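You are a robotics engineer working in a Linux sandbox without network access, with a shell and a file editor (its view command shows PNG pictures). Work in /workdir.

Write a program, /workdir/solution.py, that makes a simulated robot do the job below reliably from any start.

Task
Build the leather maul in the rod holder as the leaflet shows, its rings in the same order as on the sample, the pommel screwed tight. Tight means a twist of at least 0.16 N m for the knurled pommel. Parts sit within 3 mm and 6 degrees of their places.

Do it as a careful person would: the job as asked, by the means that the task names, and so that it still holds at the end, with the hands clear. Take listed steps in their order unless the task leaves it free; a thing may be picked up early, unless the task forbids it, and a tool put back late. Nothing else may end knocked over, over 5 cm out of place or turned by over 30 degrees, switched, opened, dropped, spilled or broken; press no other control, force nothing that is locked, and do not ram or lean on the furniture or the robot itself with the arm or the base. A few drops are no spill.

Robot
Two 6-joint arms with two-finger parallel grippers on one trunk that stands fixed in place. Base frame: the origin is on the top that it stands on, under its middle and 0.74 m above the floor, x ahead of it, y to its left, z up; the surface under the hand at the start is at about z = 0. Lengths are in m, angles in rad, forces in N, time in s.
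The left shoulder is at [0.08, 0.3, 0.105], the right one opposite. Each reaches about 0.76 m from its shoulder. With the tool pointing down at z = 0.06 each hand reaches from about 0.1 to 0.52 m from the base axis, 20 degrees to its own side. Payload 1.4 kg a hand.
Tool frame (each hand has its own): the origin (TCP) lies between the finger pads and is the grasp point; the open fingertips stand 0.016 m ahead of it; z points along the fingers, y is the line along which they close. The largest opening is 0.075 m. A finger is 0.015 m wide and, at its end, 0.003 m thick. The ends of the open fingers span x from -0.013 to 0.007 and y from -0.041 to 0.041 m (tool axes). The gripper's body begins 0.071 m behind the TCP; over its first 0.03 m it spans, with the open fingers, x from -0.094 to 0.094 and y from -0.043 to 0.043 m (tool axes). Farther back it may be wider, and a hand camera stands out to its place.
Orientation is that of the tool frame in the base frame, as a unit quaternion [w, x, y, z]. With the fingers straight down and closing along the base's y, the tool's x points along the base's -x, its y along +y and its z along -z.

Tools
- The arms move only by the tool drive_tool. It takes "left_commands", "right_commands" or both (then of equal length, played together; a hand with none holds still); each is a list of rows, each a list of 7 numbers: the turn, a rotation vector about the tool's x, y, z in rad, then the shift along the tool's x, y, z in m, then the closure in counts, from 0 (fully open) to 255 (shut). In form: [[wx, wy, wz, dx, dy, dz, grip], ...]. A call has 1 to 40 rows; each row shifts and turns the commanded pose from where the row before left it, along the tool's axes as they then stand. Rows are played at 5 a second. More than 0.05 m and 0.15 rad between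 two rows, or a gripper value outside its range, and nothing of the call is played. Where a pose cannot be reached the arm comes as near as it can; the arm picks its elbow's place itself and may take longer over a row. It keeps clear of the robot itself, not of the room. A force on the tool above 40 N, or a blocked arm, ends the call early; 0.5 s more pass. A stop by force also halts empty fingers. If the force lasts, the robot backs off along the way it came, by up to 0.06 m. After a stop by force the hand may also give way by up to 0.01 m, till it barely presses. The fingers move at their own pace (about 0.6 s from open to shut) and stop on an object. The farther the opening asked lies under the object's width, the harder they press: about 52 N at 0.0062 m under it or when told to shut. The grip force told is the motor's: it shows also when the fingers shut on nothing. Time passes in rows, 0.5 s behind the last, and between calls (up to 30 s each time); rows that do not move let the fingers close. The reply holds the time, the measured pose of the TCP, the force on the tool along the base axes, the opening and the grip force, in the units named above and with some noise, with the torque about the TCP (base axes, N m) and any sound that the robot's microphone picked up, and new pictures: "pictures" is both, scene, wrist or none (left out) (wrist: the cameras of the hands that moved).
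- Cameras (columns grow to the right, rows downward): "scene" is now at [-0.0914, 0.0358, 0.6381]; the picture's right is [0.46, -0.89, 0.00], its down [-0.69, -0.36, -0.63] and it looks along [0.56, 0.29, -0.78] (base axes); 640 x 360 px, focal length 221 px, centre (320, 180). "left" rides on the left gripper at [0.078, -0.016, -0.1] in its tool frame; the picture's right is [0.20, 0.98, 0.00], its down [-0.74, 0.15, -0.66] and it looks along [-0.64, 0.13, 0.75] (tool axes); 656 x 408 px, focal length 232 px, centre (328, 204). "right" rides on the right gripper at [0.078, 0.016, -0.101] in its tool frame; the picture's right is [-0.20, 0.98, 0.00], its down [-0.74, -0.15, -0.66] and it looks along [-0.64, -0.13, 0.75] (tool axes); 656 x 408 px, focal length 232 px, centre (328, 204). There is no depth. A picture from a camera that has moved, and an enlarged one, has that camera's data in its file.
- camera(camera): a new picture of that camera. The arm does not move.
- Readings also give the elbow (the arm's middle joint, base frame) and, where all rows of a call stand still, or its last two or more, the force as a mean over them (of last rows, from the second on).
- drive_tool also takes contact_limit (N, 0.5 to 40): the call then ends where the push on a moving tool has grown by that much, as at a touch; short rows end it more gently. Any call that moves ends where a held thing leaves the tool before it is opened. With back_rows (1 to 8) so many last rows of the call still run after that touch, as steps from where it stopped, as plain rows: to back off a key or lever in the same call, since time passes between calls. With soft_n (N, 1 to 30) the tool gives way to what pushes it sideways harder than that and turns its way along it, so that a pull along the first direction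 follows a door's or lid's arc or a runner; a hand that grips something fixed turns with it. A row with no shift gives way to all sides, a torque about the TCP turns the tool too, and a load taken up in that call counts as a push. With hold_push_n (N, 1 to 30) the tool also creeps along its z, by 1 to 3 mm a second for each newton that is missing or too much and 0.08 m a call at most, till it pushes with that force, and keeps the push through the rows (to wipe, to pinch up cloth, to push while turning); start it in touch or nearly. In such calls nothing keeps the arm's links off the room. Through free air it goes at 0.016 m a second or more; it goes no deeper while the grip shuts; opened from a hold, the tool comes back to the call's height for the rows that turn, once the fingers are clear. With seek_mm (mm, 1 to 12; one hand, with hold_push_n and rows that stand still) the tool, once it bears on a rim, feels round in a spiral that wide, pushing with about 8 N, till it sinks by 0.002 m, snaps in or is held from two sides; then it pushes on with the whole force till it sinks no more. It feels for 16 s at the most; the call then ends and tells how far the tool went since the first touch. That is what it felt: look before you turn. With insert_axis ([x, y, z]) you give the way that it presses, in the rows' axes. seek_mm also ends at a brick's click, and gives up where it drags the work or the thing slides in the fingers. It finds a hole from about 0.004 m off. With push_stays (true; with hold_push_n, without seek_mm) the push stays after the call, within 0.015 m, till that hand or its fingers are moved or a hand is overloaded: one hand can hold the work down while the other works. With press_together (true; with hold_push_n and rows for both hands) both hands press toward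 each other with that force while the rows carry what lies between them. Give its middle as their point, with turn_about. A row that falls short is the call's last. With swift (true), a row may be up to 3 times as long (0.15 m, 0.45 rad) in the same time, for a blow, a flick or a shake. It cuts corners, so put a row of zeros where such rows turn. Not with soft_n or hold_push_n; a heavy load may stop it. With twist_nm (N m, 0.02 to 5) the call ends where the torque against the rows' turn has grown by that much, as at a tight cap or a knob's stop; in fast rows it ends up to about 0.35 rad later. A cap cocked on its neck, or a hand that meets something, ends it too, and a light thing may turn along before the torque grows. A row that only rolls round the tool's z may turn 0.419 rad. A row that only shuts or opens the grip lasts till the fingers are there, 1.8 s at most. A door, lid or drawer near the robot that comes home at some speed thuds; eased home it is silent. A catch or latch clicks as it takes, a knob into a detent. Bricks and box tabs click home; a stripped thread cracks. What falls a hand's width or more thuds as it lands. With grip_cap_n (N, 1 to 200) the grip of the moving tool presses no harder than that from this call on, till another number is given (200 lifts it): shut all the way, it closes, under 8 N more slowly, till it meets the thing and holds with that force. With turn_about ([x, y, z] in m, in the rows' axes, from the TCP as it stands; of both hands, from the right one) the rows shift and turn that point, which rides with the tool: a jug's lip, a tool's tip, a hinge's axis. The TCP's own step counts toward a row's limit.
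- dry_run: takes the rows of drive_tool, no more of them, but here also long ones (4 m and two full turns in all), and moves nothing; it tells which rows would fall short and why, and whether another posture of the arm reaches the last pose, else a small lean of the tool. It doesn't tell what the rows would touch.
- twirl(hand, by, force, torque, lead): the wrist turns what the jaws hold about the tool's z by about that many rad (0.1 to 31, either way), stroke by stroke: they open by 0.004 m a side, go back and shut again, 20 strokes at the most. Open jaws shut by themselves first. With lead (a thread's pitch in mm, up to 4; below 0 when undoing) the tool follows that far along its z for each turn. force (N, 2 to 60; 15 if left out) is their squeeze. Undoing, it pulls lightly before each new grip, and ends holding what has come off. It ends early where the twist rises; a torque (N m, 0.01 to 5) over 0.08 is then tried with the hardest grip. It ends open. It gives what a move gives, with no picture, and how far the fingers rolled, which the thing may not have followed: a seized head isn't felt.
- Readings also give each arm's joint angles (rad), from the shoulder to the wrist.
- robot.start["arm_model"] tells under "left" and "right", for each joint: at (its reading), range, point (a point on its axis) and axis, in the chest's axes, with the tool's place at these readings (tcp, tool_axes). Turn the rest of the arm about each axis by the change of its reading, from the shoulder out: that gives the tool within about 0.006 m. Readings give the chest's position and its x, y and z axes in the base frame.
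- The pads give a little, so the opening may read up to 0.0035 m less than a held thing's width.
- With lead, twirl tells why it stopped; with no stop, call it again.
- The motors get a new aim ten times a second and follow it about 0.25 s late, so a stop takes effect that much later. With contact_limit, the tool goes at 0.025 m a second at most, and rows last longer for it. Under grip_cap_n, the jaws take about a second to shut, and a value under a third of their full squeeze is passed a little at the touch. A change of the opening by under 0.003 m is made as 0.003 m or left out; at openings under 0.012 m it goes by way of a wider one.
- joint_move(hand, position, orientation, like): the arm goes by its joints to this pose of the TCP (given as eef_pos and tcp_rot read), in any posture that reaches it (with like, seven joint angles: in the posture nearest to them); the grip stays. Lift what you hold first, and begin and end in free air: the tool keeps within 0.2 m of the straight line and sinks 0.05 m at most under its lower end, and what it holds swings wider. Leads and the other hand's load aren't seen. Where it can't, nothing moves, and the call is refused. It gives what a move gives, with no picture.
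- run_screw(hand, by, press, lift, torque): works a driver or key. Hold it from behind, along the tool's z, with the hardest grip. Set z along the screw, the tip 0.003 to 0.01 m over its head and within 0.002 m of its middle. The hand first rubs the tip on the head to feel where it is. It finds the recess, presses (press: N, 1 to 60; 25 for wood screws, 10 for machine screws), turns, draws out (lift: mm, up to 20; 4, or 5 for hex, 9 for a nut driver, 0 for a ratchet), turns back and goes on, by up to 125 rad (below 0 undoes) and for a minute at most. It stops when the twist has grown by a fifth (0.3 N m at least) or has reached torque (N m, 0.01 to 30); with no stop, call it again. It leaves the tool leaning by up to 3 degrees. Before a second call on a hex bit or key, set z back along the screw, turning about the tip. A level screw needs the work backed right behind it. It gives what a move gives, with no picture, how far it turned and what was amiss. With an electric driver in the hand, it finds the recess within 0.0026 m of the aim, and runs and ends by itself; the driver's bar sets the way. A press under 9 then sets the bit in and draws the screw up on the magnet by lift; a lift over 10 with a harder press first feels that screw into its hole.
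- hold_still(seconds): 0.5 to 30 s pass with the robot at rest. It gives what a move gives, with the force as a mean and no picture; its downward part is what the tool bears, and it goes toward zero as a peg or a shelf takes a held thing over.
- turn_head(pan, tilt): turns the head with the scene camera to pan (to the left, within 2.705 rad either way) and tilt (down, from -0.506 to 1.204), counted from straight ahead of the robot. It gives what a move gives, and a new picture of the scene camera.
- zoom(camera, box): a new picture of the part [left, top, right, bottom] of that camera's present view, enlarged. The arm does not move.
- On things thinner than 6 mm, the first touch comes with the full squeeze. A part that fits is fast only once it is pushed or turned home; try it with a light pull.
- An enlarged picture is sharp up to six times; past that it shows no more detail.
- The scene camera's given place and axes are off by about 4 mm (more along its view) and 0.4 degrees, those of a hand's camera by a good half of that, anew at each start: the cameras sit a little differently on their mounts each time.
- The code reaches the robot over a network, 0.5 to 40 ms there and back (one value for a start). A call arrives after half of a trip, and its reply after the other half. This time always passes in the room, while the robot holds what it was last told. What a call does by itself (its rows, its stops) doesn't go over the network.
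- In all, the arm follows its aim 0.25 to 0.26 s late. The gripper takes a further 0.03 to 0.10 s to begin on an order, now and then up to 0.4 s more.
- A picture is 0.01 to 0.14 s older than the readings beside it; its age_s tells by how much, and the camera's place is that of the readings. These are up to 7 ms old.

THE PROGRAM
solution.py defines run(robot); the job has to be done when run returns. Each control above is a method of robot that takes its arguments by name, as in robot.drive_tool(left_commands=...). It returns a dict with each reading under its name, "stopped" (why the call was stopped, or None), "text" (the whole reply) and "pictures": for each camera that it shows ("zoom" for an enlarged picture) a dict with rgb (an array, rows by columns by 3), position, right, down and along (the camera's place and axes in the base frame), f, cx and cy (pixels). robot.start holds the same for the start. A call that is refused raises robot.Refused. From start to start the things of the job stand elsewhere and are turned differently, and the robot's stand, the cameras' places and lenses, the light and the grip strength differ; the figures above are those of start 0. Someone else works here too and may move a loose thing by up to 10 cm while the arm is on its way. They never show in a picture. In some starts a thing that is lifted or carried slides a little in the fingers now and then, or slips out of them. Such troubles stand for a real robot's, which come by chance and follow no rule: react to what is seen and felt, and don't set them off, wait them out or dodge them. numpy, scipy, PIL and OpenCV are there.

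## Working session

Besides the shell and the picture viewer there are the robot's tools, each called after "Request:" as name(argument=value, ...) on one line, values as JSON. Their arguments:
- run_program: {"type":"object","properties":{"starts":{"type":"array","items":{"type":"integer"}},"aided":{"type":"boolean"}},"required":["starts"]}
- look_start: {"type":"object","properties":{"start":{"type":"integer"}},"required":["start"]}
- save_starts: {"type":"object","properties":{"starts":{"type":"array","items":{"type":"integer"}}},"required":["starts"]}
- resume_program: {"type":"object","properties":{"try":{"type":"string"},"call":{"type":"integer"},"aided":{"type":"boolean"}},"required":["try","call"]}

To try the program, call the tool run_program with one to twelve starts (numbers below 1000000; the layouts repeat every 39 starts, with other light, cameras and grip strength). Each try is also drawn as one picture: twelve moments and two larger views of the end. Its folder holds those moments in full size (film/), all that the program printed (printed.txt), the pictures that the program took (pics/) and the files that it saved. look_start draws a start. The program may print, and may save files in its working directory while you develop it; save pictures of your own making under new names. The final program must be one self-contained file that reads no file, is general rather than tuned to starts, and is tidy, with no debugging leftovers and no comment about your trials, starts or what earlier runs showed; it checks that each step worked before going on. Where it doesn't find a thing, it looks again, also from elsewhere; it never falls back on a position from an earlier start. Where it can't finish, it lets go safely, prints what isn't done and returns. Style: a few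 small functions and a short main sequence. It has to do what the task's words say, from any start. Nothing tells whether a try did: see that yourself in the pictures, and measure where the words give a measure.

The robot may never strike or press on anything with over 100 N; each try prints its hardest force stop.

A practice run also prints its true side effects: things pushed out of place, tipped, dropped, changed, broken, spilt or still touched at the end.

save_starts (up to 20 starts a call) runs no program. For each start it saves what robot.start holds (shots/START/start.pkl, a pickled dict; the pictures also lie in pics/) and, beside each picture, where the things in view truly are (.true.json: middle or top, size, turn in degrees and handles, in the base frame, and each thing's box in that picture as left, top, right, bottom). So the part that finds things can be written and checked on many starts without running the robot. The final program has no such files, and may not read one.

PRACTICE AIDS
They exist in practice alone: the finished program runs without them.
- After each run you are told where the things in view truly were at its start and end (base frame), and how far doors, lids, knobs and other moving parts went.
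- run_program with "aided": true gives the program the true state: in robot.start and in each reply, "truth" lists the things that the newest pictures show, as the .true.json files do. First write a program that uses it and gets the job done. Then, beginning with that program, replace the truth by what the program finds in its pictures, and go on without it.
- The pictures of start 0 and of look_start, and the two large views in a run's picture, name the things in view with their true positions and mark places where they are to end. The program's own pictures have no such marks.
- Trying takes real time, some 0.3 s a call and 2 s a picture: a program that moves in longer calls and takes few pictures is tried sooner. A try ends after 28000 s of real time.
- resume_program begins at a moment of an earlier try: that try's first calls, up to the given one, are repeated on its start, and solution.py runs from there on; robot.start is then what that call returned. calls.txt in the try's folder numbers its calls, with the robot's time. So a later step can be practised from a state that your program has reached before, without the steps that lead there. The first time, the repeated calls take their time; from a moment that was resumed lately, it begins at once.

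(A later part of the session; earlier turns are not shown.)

View /tmp/m.png

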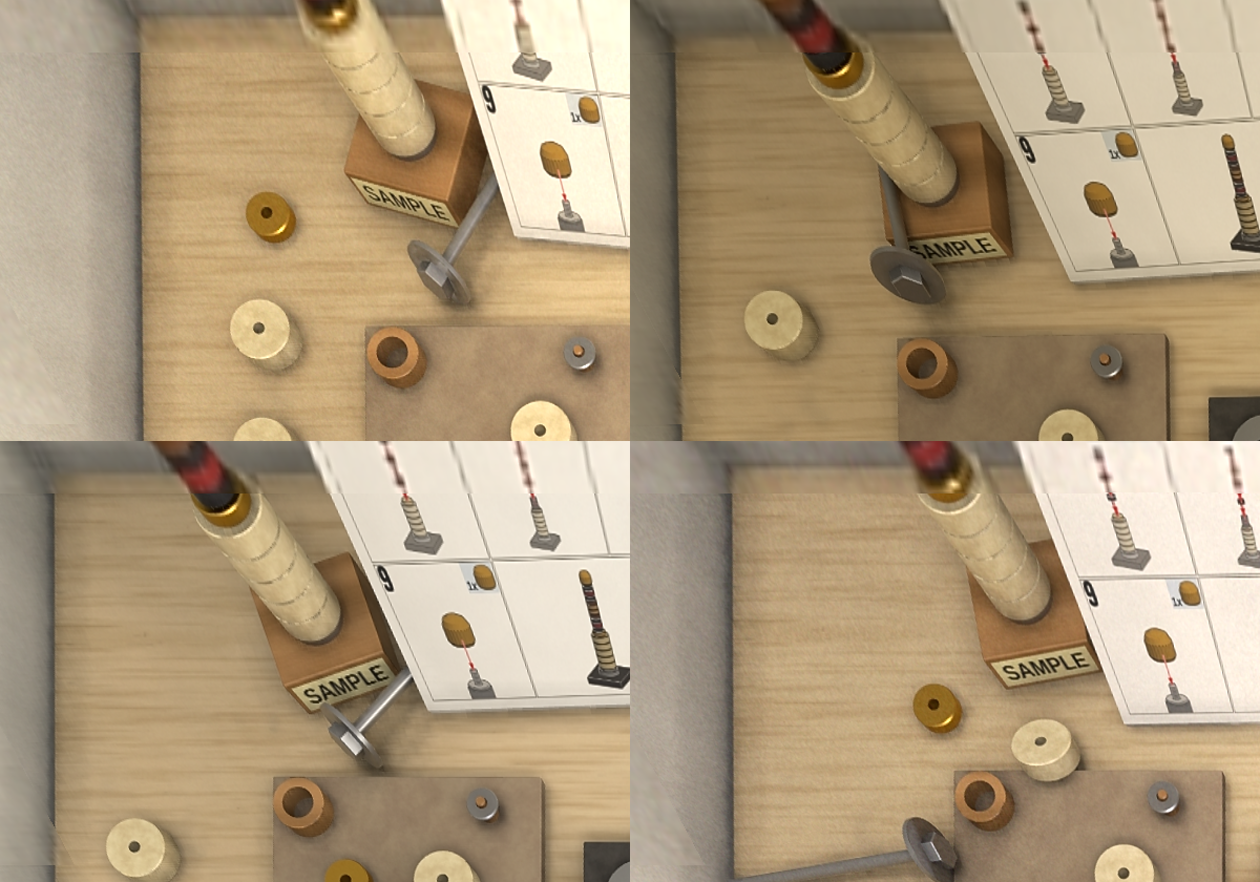

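```bash
cd /workdir && wc -l src/*.py && ls runs | tail -20
```

```text
   92 src/10_geometry.py
  265 src/20_outline.py
   92 src/25_parts.py
  244 src/30_arm.py
  246 src/40_survey.py
  173 src/50_bench.py
  134 src/55_plan.py
  139 src/60_pick.py
  172 src/70_fit.py
   82 src/80_screw.py
   97 src/90_main.py
 1736 total
037_start156
037_start157
037_start163
037_start164
038_start157
038_start163
038_start168
038_start169
039_start159
039_start160
039_start161
039_start162
039_start166
039_start170
039_start172
039_start174
039_start182
039_start187
039_start191
039_start192
```

```bash
cd /workdir && cat src/10_geometry.py src/20_outline.py src/25_parts.py
```

```text
"""Builds the leather maul: rod, discs, collar, rings in the sample's order, washer, pommel."""
import itertools
from contextlib import suppress
from dataclasses import dataclass, field
from functools import cached_property

import cv2
import numpy as np
from scipy import ndimage
from scipy.linalg import block_diag
from scipy.spatial import distance
from scipy.spatial.transform import Rotation

UP = np.array([0., 0., 1.])
FLAT = np.array([1., 1., 0.])
DEG = np.pi / 180
MM = 1e-3


class Trouble(Exception):
    """A step did not work."""


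class Stopped(Trouble):
    """A move was cut short."""


# ---------------------------------------------------------------- geometry

def norm(v):
    return np.linalg.norm(v, axis=-1)


def unit(v):
    return v / np.maximum(norm(v), 1e-12)[..., None]


def turn(vector):
    return Rotation.from_rotvec(vector).as_matrix()


def turn_vector(matrix):
    return Rotation.from_matrix(matrix).as_rotvec()


def angle(a, b):
    return np.arctan2(norm(np.cross(a, b)), a @ b)


def align(a, b):
    """The smallest turn that takes direction a to direction b."""
    return turn(unit(np.cross(a, b)) * angle(a, b))


def circle(angles):
    return np.stack([np.cos(angles), np.sin(angles), np.zeros_like(angles)], -1)


def leeway(direction, along, across):
    """Freedom to shift by so much along a direction, and so much across it."""
    return across * np.eye(3) + (along - across) * np.outer(unit(direction), unit(direction))


def pointing(heading, lean):
    """Tool axes with level jaws and the fingers leaning from straight down toward a heading."""
    return turn(UP * heading) @ turn([0, np.pi - lean, 0])


@dataclass
class Pose:
    p: np.ndarray
    R: np.ndarray = field(default_factory=lambda: np.eye(3))

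    def __matmul__(self, other):
        if isinstance(other, Pose):
            return Pose(self @ other.p, self.R @ other.R)
        return self.p + np.asarray(other) @ self.R.T

    def __add__(self, shift):
        return Pose(self.p + shift, self.R)

    @property
    def inverse(self):
        return Pose(-self.p @ self.R, self.R.T)

    @property
    def axis(self):
        return self.R[:, 2]

    def turned(self, R, about):
        return Pose(about + R @ (self.p - about), R @ self.R)


# ---------------------------------------------------------------- shapes and their outlines in a picture

@dataclass
class Solid:
    """A convex body round the z axis: (radius, height) pairs in mm, from the bottom up."""
    profile: list
    sides: int = 0
    bore: float = 0.

    def __post_init__(self):
        self.r, self.z = np.array(self.profile, float).T * MM

    def hides(self, points, eye):
        """Which points lie behind it, all in its own frame."""
        ray = eye - points
        behind = np.zeros(len(points), bool)
        inner = np.cos(np.pi / self.sides) if self.sides else 1
        for r, low, high in zip((self.r[1:] + self.r[:-1]) / 2 * inner, self.z, self.z[1:]):
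            enter, leave = np.clip(np.sort([(z - points[:, 2]) / ray[:, 2] for z in (low, high)], 0), 1e-3, 1)
            nearest = np.clip(-(points * ray * FLAT).sum(1) / norm(ray * FLAT) ** 2, enter, leave)
            behind |= (enter < leave) & (norm((points + nearest[:, None] * ray) * FLAT) < r - .1 * MM)
        return behind

    def distance(self, points):
        out, up = norm(points * FLAT) - self.r.max(), np.maximum(self.z[0] - points[..., 2], points[..., 2] - self.z[-1])
        return np.hypot(out.clip(0), up.clip(0)) + np.maximum(out, up).clip(None, 0)

    def corners(self):
        return (self.r[:, None, None] * self.rim(24)[0] + self.z[:, None, None] * UP).reshape(-1, 3)

    def rim(self, count):
        """Points round a rim of radius one, and the outward directions there."""
        out = circle((np.arange(count) + .5) * 2 * np.pi / count)
        if not self.sides:
            return out, out
        face = circle((np.arange(count) * self.sides // count + .5) * 2 * np.pi / self.sides)
        return out * np.cos(np.pi / self.sides) / (out * face).sum(1)[:, None], face

    def edges(self, eye):
        """Points on the edges that can be seen from the eye, and the edges' directions."""
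        count = 6 * round(65 * self.r.max() ** .5)
        normals = np.vstack([[0, -1], unit(np.c_[np.diff(self.z), -np.diff(self.r)]), [0, 1]])
        rim, out = self.rim(count)
        along, found = np.cross(UP, out), []
        for k, (r, z) in enumerate(zip(self.r, self.z)):
            points = r * rim + z * UP
            below, above = (((eye - points) * (n[0] * out + n[1] * UP)).sum(1) > 0 for n in normals[k:k + 2])
            seen = below | above if normals[k] @ normals[k + 1] < .91 else below ^ above
            found.append((points[seen], along[seen]))
        for z, facing in ((self.z[0], eye[2] < self.z[0]), (self.z[-1], eye[2] > self.z[-1])):
            if self.bore and facing:
                found.append(((self.bore * MM * rim + z * UP)[::2], along[::2]))
        for k, n in enumerate(normals[1:-1]):
            for side in self.flanks(eye, k, n):
                ends = self.r[k:k + 2, None] * side + self.z[k:k + 2, None] * UP
                number = min(int(norm(ends[1] - ends[0]) / self.r.max() * count / 8), count)
                points = np.linspace(*ends, number + 2)[1:-1]
                found.append((points, np.tile(unit(ends[1] - ends[0]), (number, 1))))
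        return [np.vstack(column) for column in zip(*found)]

    def flanks(self, eye, k, normal):
        """Directions from the axis to the upright edges of the k-th band."""
        if self.sides:
            corners = np.arange(self.sides) * 2 * np.pi / self.sides
            front = circle(corners + np.pi / self.sides) @ eye > self.r[k] * np.cos(np.pi / self.sides)
            return circle(corners[front | np.roll(front, 1)])
        cosine = (self.r[k] - normal[1] * (eye[2] - self.z[k]) / normal[0]) / norm(eye * FLAT)
        return circle(np.arctan2(eye[1], eye[0]) + np.arccos(cosine) * np.array([-1, 1])) if abs(cosine) < 1 else []


@dataclass
class Slab:
    """A box, in mm, known by the outline of its top."""
    length: float
    width: float
    height: float

    def hides(self, points, eye):
        top = UP * self.height * MM
        crossing = points + (eye - points) * (top - points)[:, 2:] / (eye - points)[:, 2:]
        return (points[:, 2] < top[2] - MM) & (self.distance(crossing) < 1e-6)

    def distance(self, points):
        out = abs(points - UP * self.height / 2 * MM) - np.array([self.length, self.width, self.height]) / 2 * MM
        return norm(out.clip(0)) + out.max(-1).clip(None, 0)

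    def corners(self):
        top = np.array([[1, 1, 2], [-1, 1, 2], [-1, -1, 2], [1, -1, 2]]) * [self.length, self.width, self.height] / 2 * MM
        return np.vstack([top, top * FLAT])

    def edges(self, eye, count=30):
        starts = self.corners()[:4]
        ends = np.roll(starts, 1, 0)
        return np.linspace(starts, ends, count + 2)[1:-1].reshape(-1, 3), np.tile(unit(ends - starts), (count, 1))


@dataclass
class Placed:
    """A solid at some pose, as a piece of a larger shape."""
    solid: Solid
    pose: Pose

    def hides(self, points, eye):
        return self.solid.hides(self.pose.inverse @ points, self.pose.inverse @ eye)

    def edges(self, eye):
        points, along = self.solid.edges(self.pose.inverse @ eye)
        return self.pose @ points, along @ self.pose.R.T


def annulus(radius, height, bore):
    return [Solid([(radius - 1, 0), (radius, 1), (radius, height - 1), (radius - 1, height)], bore=bore)]


class Picture:
    def __init__(self, data):
        self.rgb, self.f, self.centre = data["rgb"], data["f"], np.array([data["cx"], data["cy"]])
        self.pose = Pose(np.array(data["position"]), np.array([data["right"], data["down"], data["along"]]).T)
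        self.size, self.grains = np.array(self.rgb.shape[1::-1]), {}

    @cached_property
    def lab(self):
        return cv2.cvtColor(self.rgb.astype("f4") / 255, cv2.COLOR_RGB2Lab)

    @cached_property
    def smooth(self):
        return cv2.GaussianBlur(self.lab, (0, 0), 1)

    def grain(self, blur):
        """The doubled direction of the edge through each pixel, as a complex number that shrinks for faint edges."""
        if blur not in self.grains:
            image = cv2.GaussianBlur(self.lab, (0, 0), blur)
            right, down = (cv2.Sobel(image, -1, k, 1 - k, scale=blur / 8) for k in (1, 0))
            self.grains[blur] = ((down - 1j * right) ** 2).sum(2) / ((right ** 2 + down ** 2).sum(2) + 1.5)
        return self.grains[blur]

    def project(self, points):
        local = self.pose.inverse @ points
        return self.centre + self.f * local[..., :2] / np.maximum(local[..., 2:], MM)

    def ray(self, pixel):
        return unit(self.pose.R @ np.r_[pixel - self.centre, self.f])

    def spot(self, pixel, height):
        ray = self.ray(pixel)
        return self.pose.p + ray * (height - self.pose.p[2]) / ray[2]

    def shows(self, pixels, border=3):
        return ((pixels > border) & (pixels < self.size - border)).all(-1)


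def sample(image, pixels):
    flat = (pixels.reshape(-1, 2) - .5).astype("f4")
    rows = np.vstack([flat, np.zeros((-len(flat) % 512, 2), "f4")]).reshape(-1, 512, 2)
    values = cv2.remap(image, rows, None, cv2.INTER_LINEAR, borderMode=cv2.BORDER_REPLICATE)
    return values.reshape(rows.size // 2, -1)[:len(flat)].reshape(pixels.shape[:-1] + image.shape[2:])


def hidden(points, eye, shape, pose):
    return np.any([np.zeros(len(points))] + [solid.hides(pose.inverse @ points, pose.inverse @ eye) for solid in shape], 0)


def outline(picture, shape, pose, covers, border=3):
    """A shape's visible edge points in its own frame, and the edges' directions in the picture."""
    eye, found = pose.inverse @ picture.pose.p, []
    for solid in shape:
        points, along = solid.edges(eye)
        free = ~np.any([other.hides(points, eye) & (other is not solid) for other in shape], 0)
        found.append((points[free], along[free]))
    points, along = (np.vstack(column) for column in zip(*found))
    pixels = picture.project(pose @ points)
    keep = picture.shows(pixels, border)
    for cover in covers:
        keep &= ~hidden(pose @ points, picture.pose.p, *cover)
    return points[keep], unit(picture.project(pose @ (points + .1 * MM * along)) - pixels)[keep]


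def nearest_edges(image, pixels, along, reach):
    """How far across each outline point the nearest clear edge lies, and how clear it is."""
    steps = np.arange(-reach - 1.5, reach + 1.6, .5)
    lines = pixels[:, None] + steps[:, None] * (along[:, ::-1] * [1, -1])[:, None]
    values = sum(sample(image, lines + k * along[:, None]) for k in (-2, 0, 2)) / 3
    slope = norm(values[:, 4:] - values[:, :-4])
    left, middle, right = slope[:, :-2], slope[:, 1:-1], slope[:, 2:]
    peaks = middle * ((middle >= left) & (middle > right))
    best = np.arange(len(pixels)), (peaks * np.exp(-.5 * (steps[3:-3] / reach) ** 2)).argmax(1)
    shift = .25 * (left - right)[best] / np.minimum((left + right - 2 * middle)[best], -1e-6)
    return steps[3:-3][best[1]] + np.clip(shift, -.5, .5), peaks[best] ** 2 / (peaks[best] ** 2 + 9)


class Match:
    """A shape's outline in a picture, at poses that are given as steps of a spread from a guess."""

    def __init__(self, picture, shape, guess, spread, covers):
        self.picture, self.shape, self.guess, self.spread, self.covers = picture, shape, guess, spread, covers

    def pose(self, x):
        return Pose(self.guess.p + (x @ self.spread)[:3], turn((x @ self.spread)[3:]) @ turn(turn_vector(self.guess.R)))

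    def outline(self, x):
        return outline(self.picture, self.shape, self.pose(x), self.covers)

    def pixels(self, points, xs):
        moves = xs @ self.spread
        return self.picture.project(self.guess.p + moves[:, None, :3] + points @ self.guess.R.T @ turn(-moves[:, 3:]))

    def slopes(self, points, along, x):
        """How far each step of the spread moves the outline across itself."""
        at = self.pixels(points, np.vstack([x, x + np.eye(len(x)) * 1e-3]))
        return ((at[1:] - at[0]) * along[:, ::-1] * [1, -1]).sum(2) / 1e-3

    def search(self):
        """A few rough matches: many guesses are improved side by side, on an ever sharper picture."""
        random, count = np.random.default_rng(0), len(self.spread)
        xs, best = 1.3 * random.normal(size=(1500, count)), np.zeros(count)
        for share in (1, 1, .7, .5, .35, .25, .15, .1):
            points, along = self.outline(best)
            if len(points) < 12:
                return []
            blur = np.clip(round(share * np.median(norm(self.slopes(points, along, best).T)) / 8), 1, 4)
            at = self.pixels(points, xs)
            agreement = sample(self.picture.grain(blur)[..., None].view("f4"), at) * ((along @ [[1], [1j]]) ** 2).view(float)
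            scores = (agreement.sum(2) * self.picture.shows(at)).mean(1) - .006 * (xs ** 2).sum(1)
            kept = np.argsort(-scores)[:24] if len(xs) > 1000 else scores.reshape(-1, 24).argmax(0) * 24 + np.arange(24)
            kept = xs[kept[np.argsort(-scores[kept])]]
            pulls = kept[random.integers(12, size=(2, 15, 24))]
            moves = (pulls[0] - pulls[1] + share * .3 * random.normal(size=(15, 24, count))) * random.random((15, 24, 1))
            xs, best = np.vstack([kept, *(kept + moves)]), kept[0]
        at = self.pixels(points, kept)
        return [x for k, x in enumerate(kept) if all(norm(at[k] - other).max() > 6 for other in at[:k])][:3]

    def refine(self, x):
        """The match that a rough one leads to, and the share of the outline that meets edges there."""
        for reach in (6, 4, 3, 2, 2):
            points, along = self.outline(x)
            if len(points) < 12:
                return x, 0.
            offset, clear = nearest_edges(self.picture.smooth, self.pixels(points, x[None])[0], along, reach)
            jacobian, step = self.slopes(points, along, x), np.zeros_like(x)
            for _ in range(6):
                miss = offset - step @ jacobian
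                weighted = jacobian * clear / (1 + (3 * miss / reach) ** 2)
                step = np.linalg.solve(weighted @ jacobian.T + np.eye(len(x)), weighted @ offset - x)
            x = x + step
        return x, float((clear / (1 + (miss / 1.2) ** 4)).mean())


def fit(picture, shape, guess, shift, tilt=0., spin=0., covers=()):
    """The pose near the guess at which the shape's outline meets the picture's edges, and the share that does."""
    spread = block_diag(shift * np.eye(3) if np.ndim(shift) < 2 else shift, guess.R * [*np.broadcast_to(tilt, 2), spin])
    match = Match(picture, shape, guess, spread[:, spread.any(0)].T, covers)
    found = [match.refine(x) for x in match.search()] or [(np.zeros(len(match.spread)), 0.)]
    x, quality = max(found, key=lambda pair: pair[1] - .005 * pair[0] @ pair[0])
    return match.pose(x), quality


def certain(found, name, least=.35):
    """The pose of a match, if it is good enough."""
    pose, quality = found
    if quality < least:
        raise Trouble(f"the {name} cannot be made out")
    return pose



# ---------------------------------------------------------------- the things of the job

def unlike(colours, tint):
    """How far colours lie from a tint, allowing for a white sheen on it."""
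    off, sheen = colours - np.float32(tint), np.float32([-.1, -.2, 0]) - np.float32(tint)
    return norm(off - (off @ sheen / (sheen @ sheen)).clip(0, .35)[..., None] * sheen)


@dataclass(eq=False)
class Kind:
    """A kind of thing. Its origin is the middle of its underside."""
    name: str
    shape: list
    tints: list = ()
    weight: float = 0.
    count: int = 1
    squeeze: float = 20.

    def __post_init__(self):
        corners = np.vstack([solid.corners() for solid in self.shape])
        self.radius, self.height = norm(corners * FLAT).max(), corners[:, 2].max()
        self.waist = norm(self.shape[-1].corners() * FLAT).max()

    def off_colour(self, colours):
        return np.min([unlike(colours, tint) for tint in self.tints], 0)


@dataclass(eq=False)
class Thing:
    kind: Kind
    pose: Pose
    colour: object = None
    quality: float = 1.

    @property
    def middle(self):
        return self.pose @ (UP * self.kind.height / 2)

    @property
    def corners(self):
        return self.pose @ np.vstack([solid.corners() for solid in self.kind.shape])

    def distance(self, points):
        local = self.pose.inverse @ points
        return np.min([solid.distance(local) for solid in self.kind.shape], 0)


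STEEL = [(-.1, -.2, -.18)]
BRASS = [(.15, .75, -.17), (.15, .6, -.24), (.08, .5, -.03)]
LEATHERS = {"black": (-.11, -.25, -.34), "red": (.85, -.18, -.36), "brown": (.25, .08, -.26), "tan": (.11, .18, -.04)}
DOME = [(15, 0), (18, 3.2), (18, 17.5), (14.6, 23.5), (13.5, 24.5), (7, 27), (.5, 28.3)]
ROD = Kind("rod", [Solid([(13.8, 0), (13.8, 10)], sides=6), Solid([(26, 10), (26, 15)]), Solid([(5, 15), (5, 226.2), (4, 228)])],
           STEEL, 2.5, squeeze=200)
DISC = Kind("rawhide disc", annulus(28, 16, 5.5), [(-.03, .01, .02)], .5, 5)
COLLAR = Kind("brass collar", annulus(21, 9, 5.5), BRASS, 1.)
RING = Kind("leather ring", annulus(16.5, 10.5, 5.5), list(LEATHERS.values()), .1, 10)
WASHER = Kind("steel washer", annulus(15, 3, 5.5), STEEL, .15)
POMMEL = Kind("pommel", [Solid(DOME)], BRASS, 1.5)
PARTS = [ROD, DISC, COLLAR, RING, WASHER, POMMEL]
STAND = Kind("wooden stand", annulus(23, 12, 15), [(.16, .18, -.12)])
HOLDER = Kind("rod holder", [Slab(120, 120, 18), Solid([(34, 18), (34, 32)])])
MAT = Kind("mat", [Slab(220, 260, 9)])
LEAFLET = Kind("leaflet", [Slab(304, 425, 0)])
SAMPLE = Kind("sample", [Solid([(28, 35), (28, 115)]), Solid([(21, 115), (21, 124)]), Solid([(16.5, 124), (16.5, 229)]),
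                         Solid([(r, z + 232) for r, z in DOME])])
PEDESTAL = Kind("pedestal", [Slab(100, 100, 30)], [(.22, .2, -.15)])
MOUNTS = [Thing(Kind("post's foot", [Solid([(55, 0), (55, 70)])]), Pose(np.zeros(3))),
          Thing(Kind("camera post", [Solid([(32, 0), (32, 450)])]), Pose(np.zeros(3), turn([0, -.29, 0]))),
          *(Thing(Kind("base plate", [Slab(74, 214, 5)]), Pose(np.array([.06, y, 0]))) for y in (-.3, .3))]
SOCKET = [Solid([(14.3, 31.9), (14.3, 32)], sides=6)]
FINGER = np.array([[7, 5.3, -4], [5, 3.2, 16], [5, 0, 16], [-3.5, 0, 16], [-18.1, 0, 0]]) * MM
TIP = [Solid([(5, -50), (5, -18.4)]), Solid([(4.98, -18.4), (4.98, -1.85), (4, 0)])]


@dataclass
class Fingers:
    """Both fingers in the tool's frame."""
    width: float
    middle: float = 0.

    def edges(self, eye):
        """The outlines of their ends; from the side, of the nearer one alone."""
        sides = [side for side in (-1, 1) if side * (eye[1] - self.middle) > -self.width / 2]
        corners = np.array([(FINGER + [0, self.width / 2, 0]) * [1, side, 1] + [0, self.middle, 0] for side in sides])
        starts, ends = corners[:, :-1].reshape(-1, 3), corners[:, 1:].reshape(-1, 3)
        return np.linspace(starts, ends, 10)[1:-1].reshape(-1, 3), np.tile(unit(ends - starts), (8, 1))

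    def hides(self, points, eye):
        x, y, z = (points + unit(eye - points) * np.arange(0, .05, .002)[:, None, None]).T
        back, out = .0165 - z, abs(y - self.middle) - self.width / 2
        return ((back > 0) & (x < .0055 + .1 * back) & (x > -.004 - back) & (out > -.0007) & (out < .004 + .25 * back)).any(1)
```

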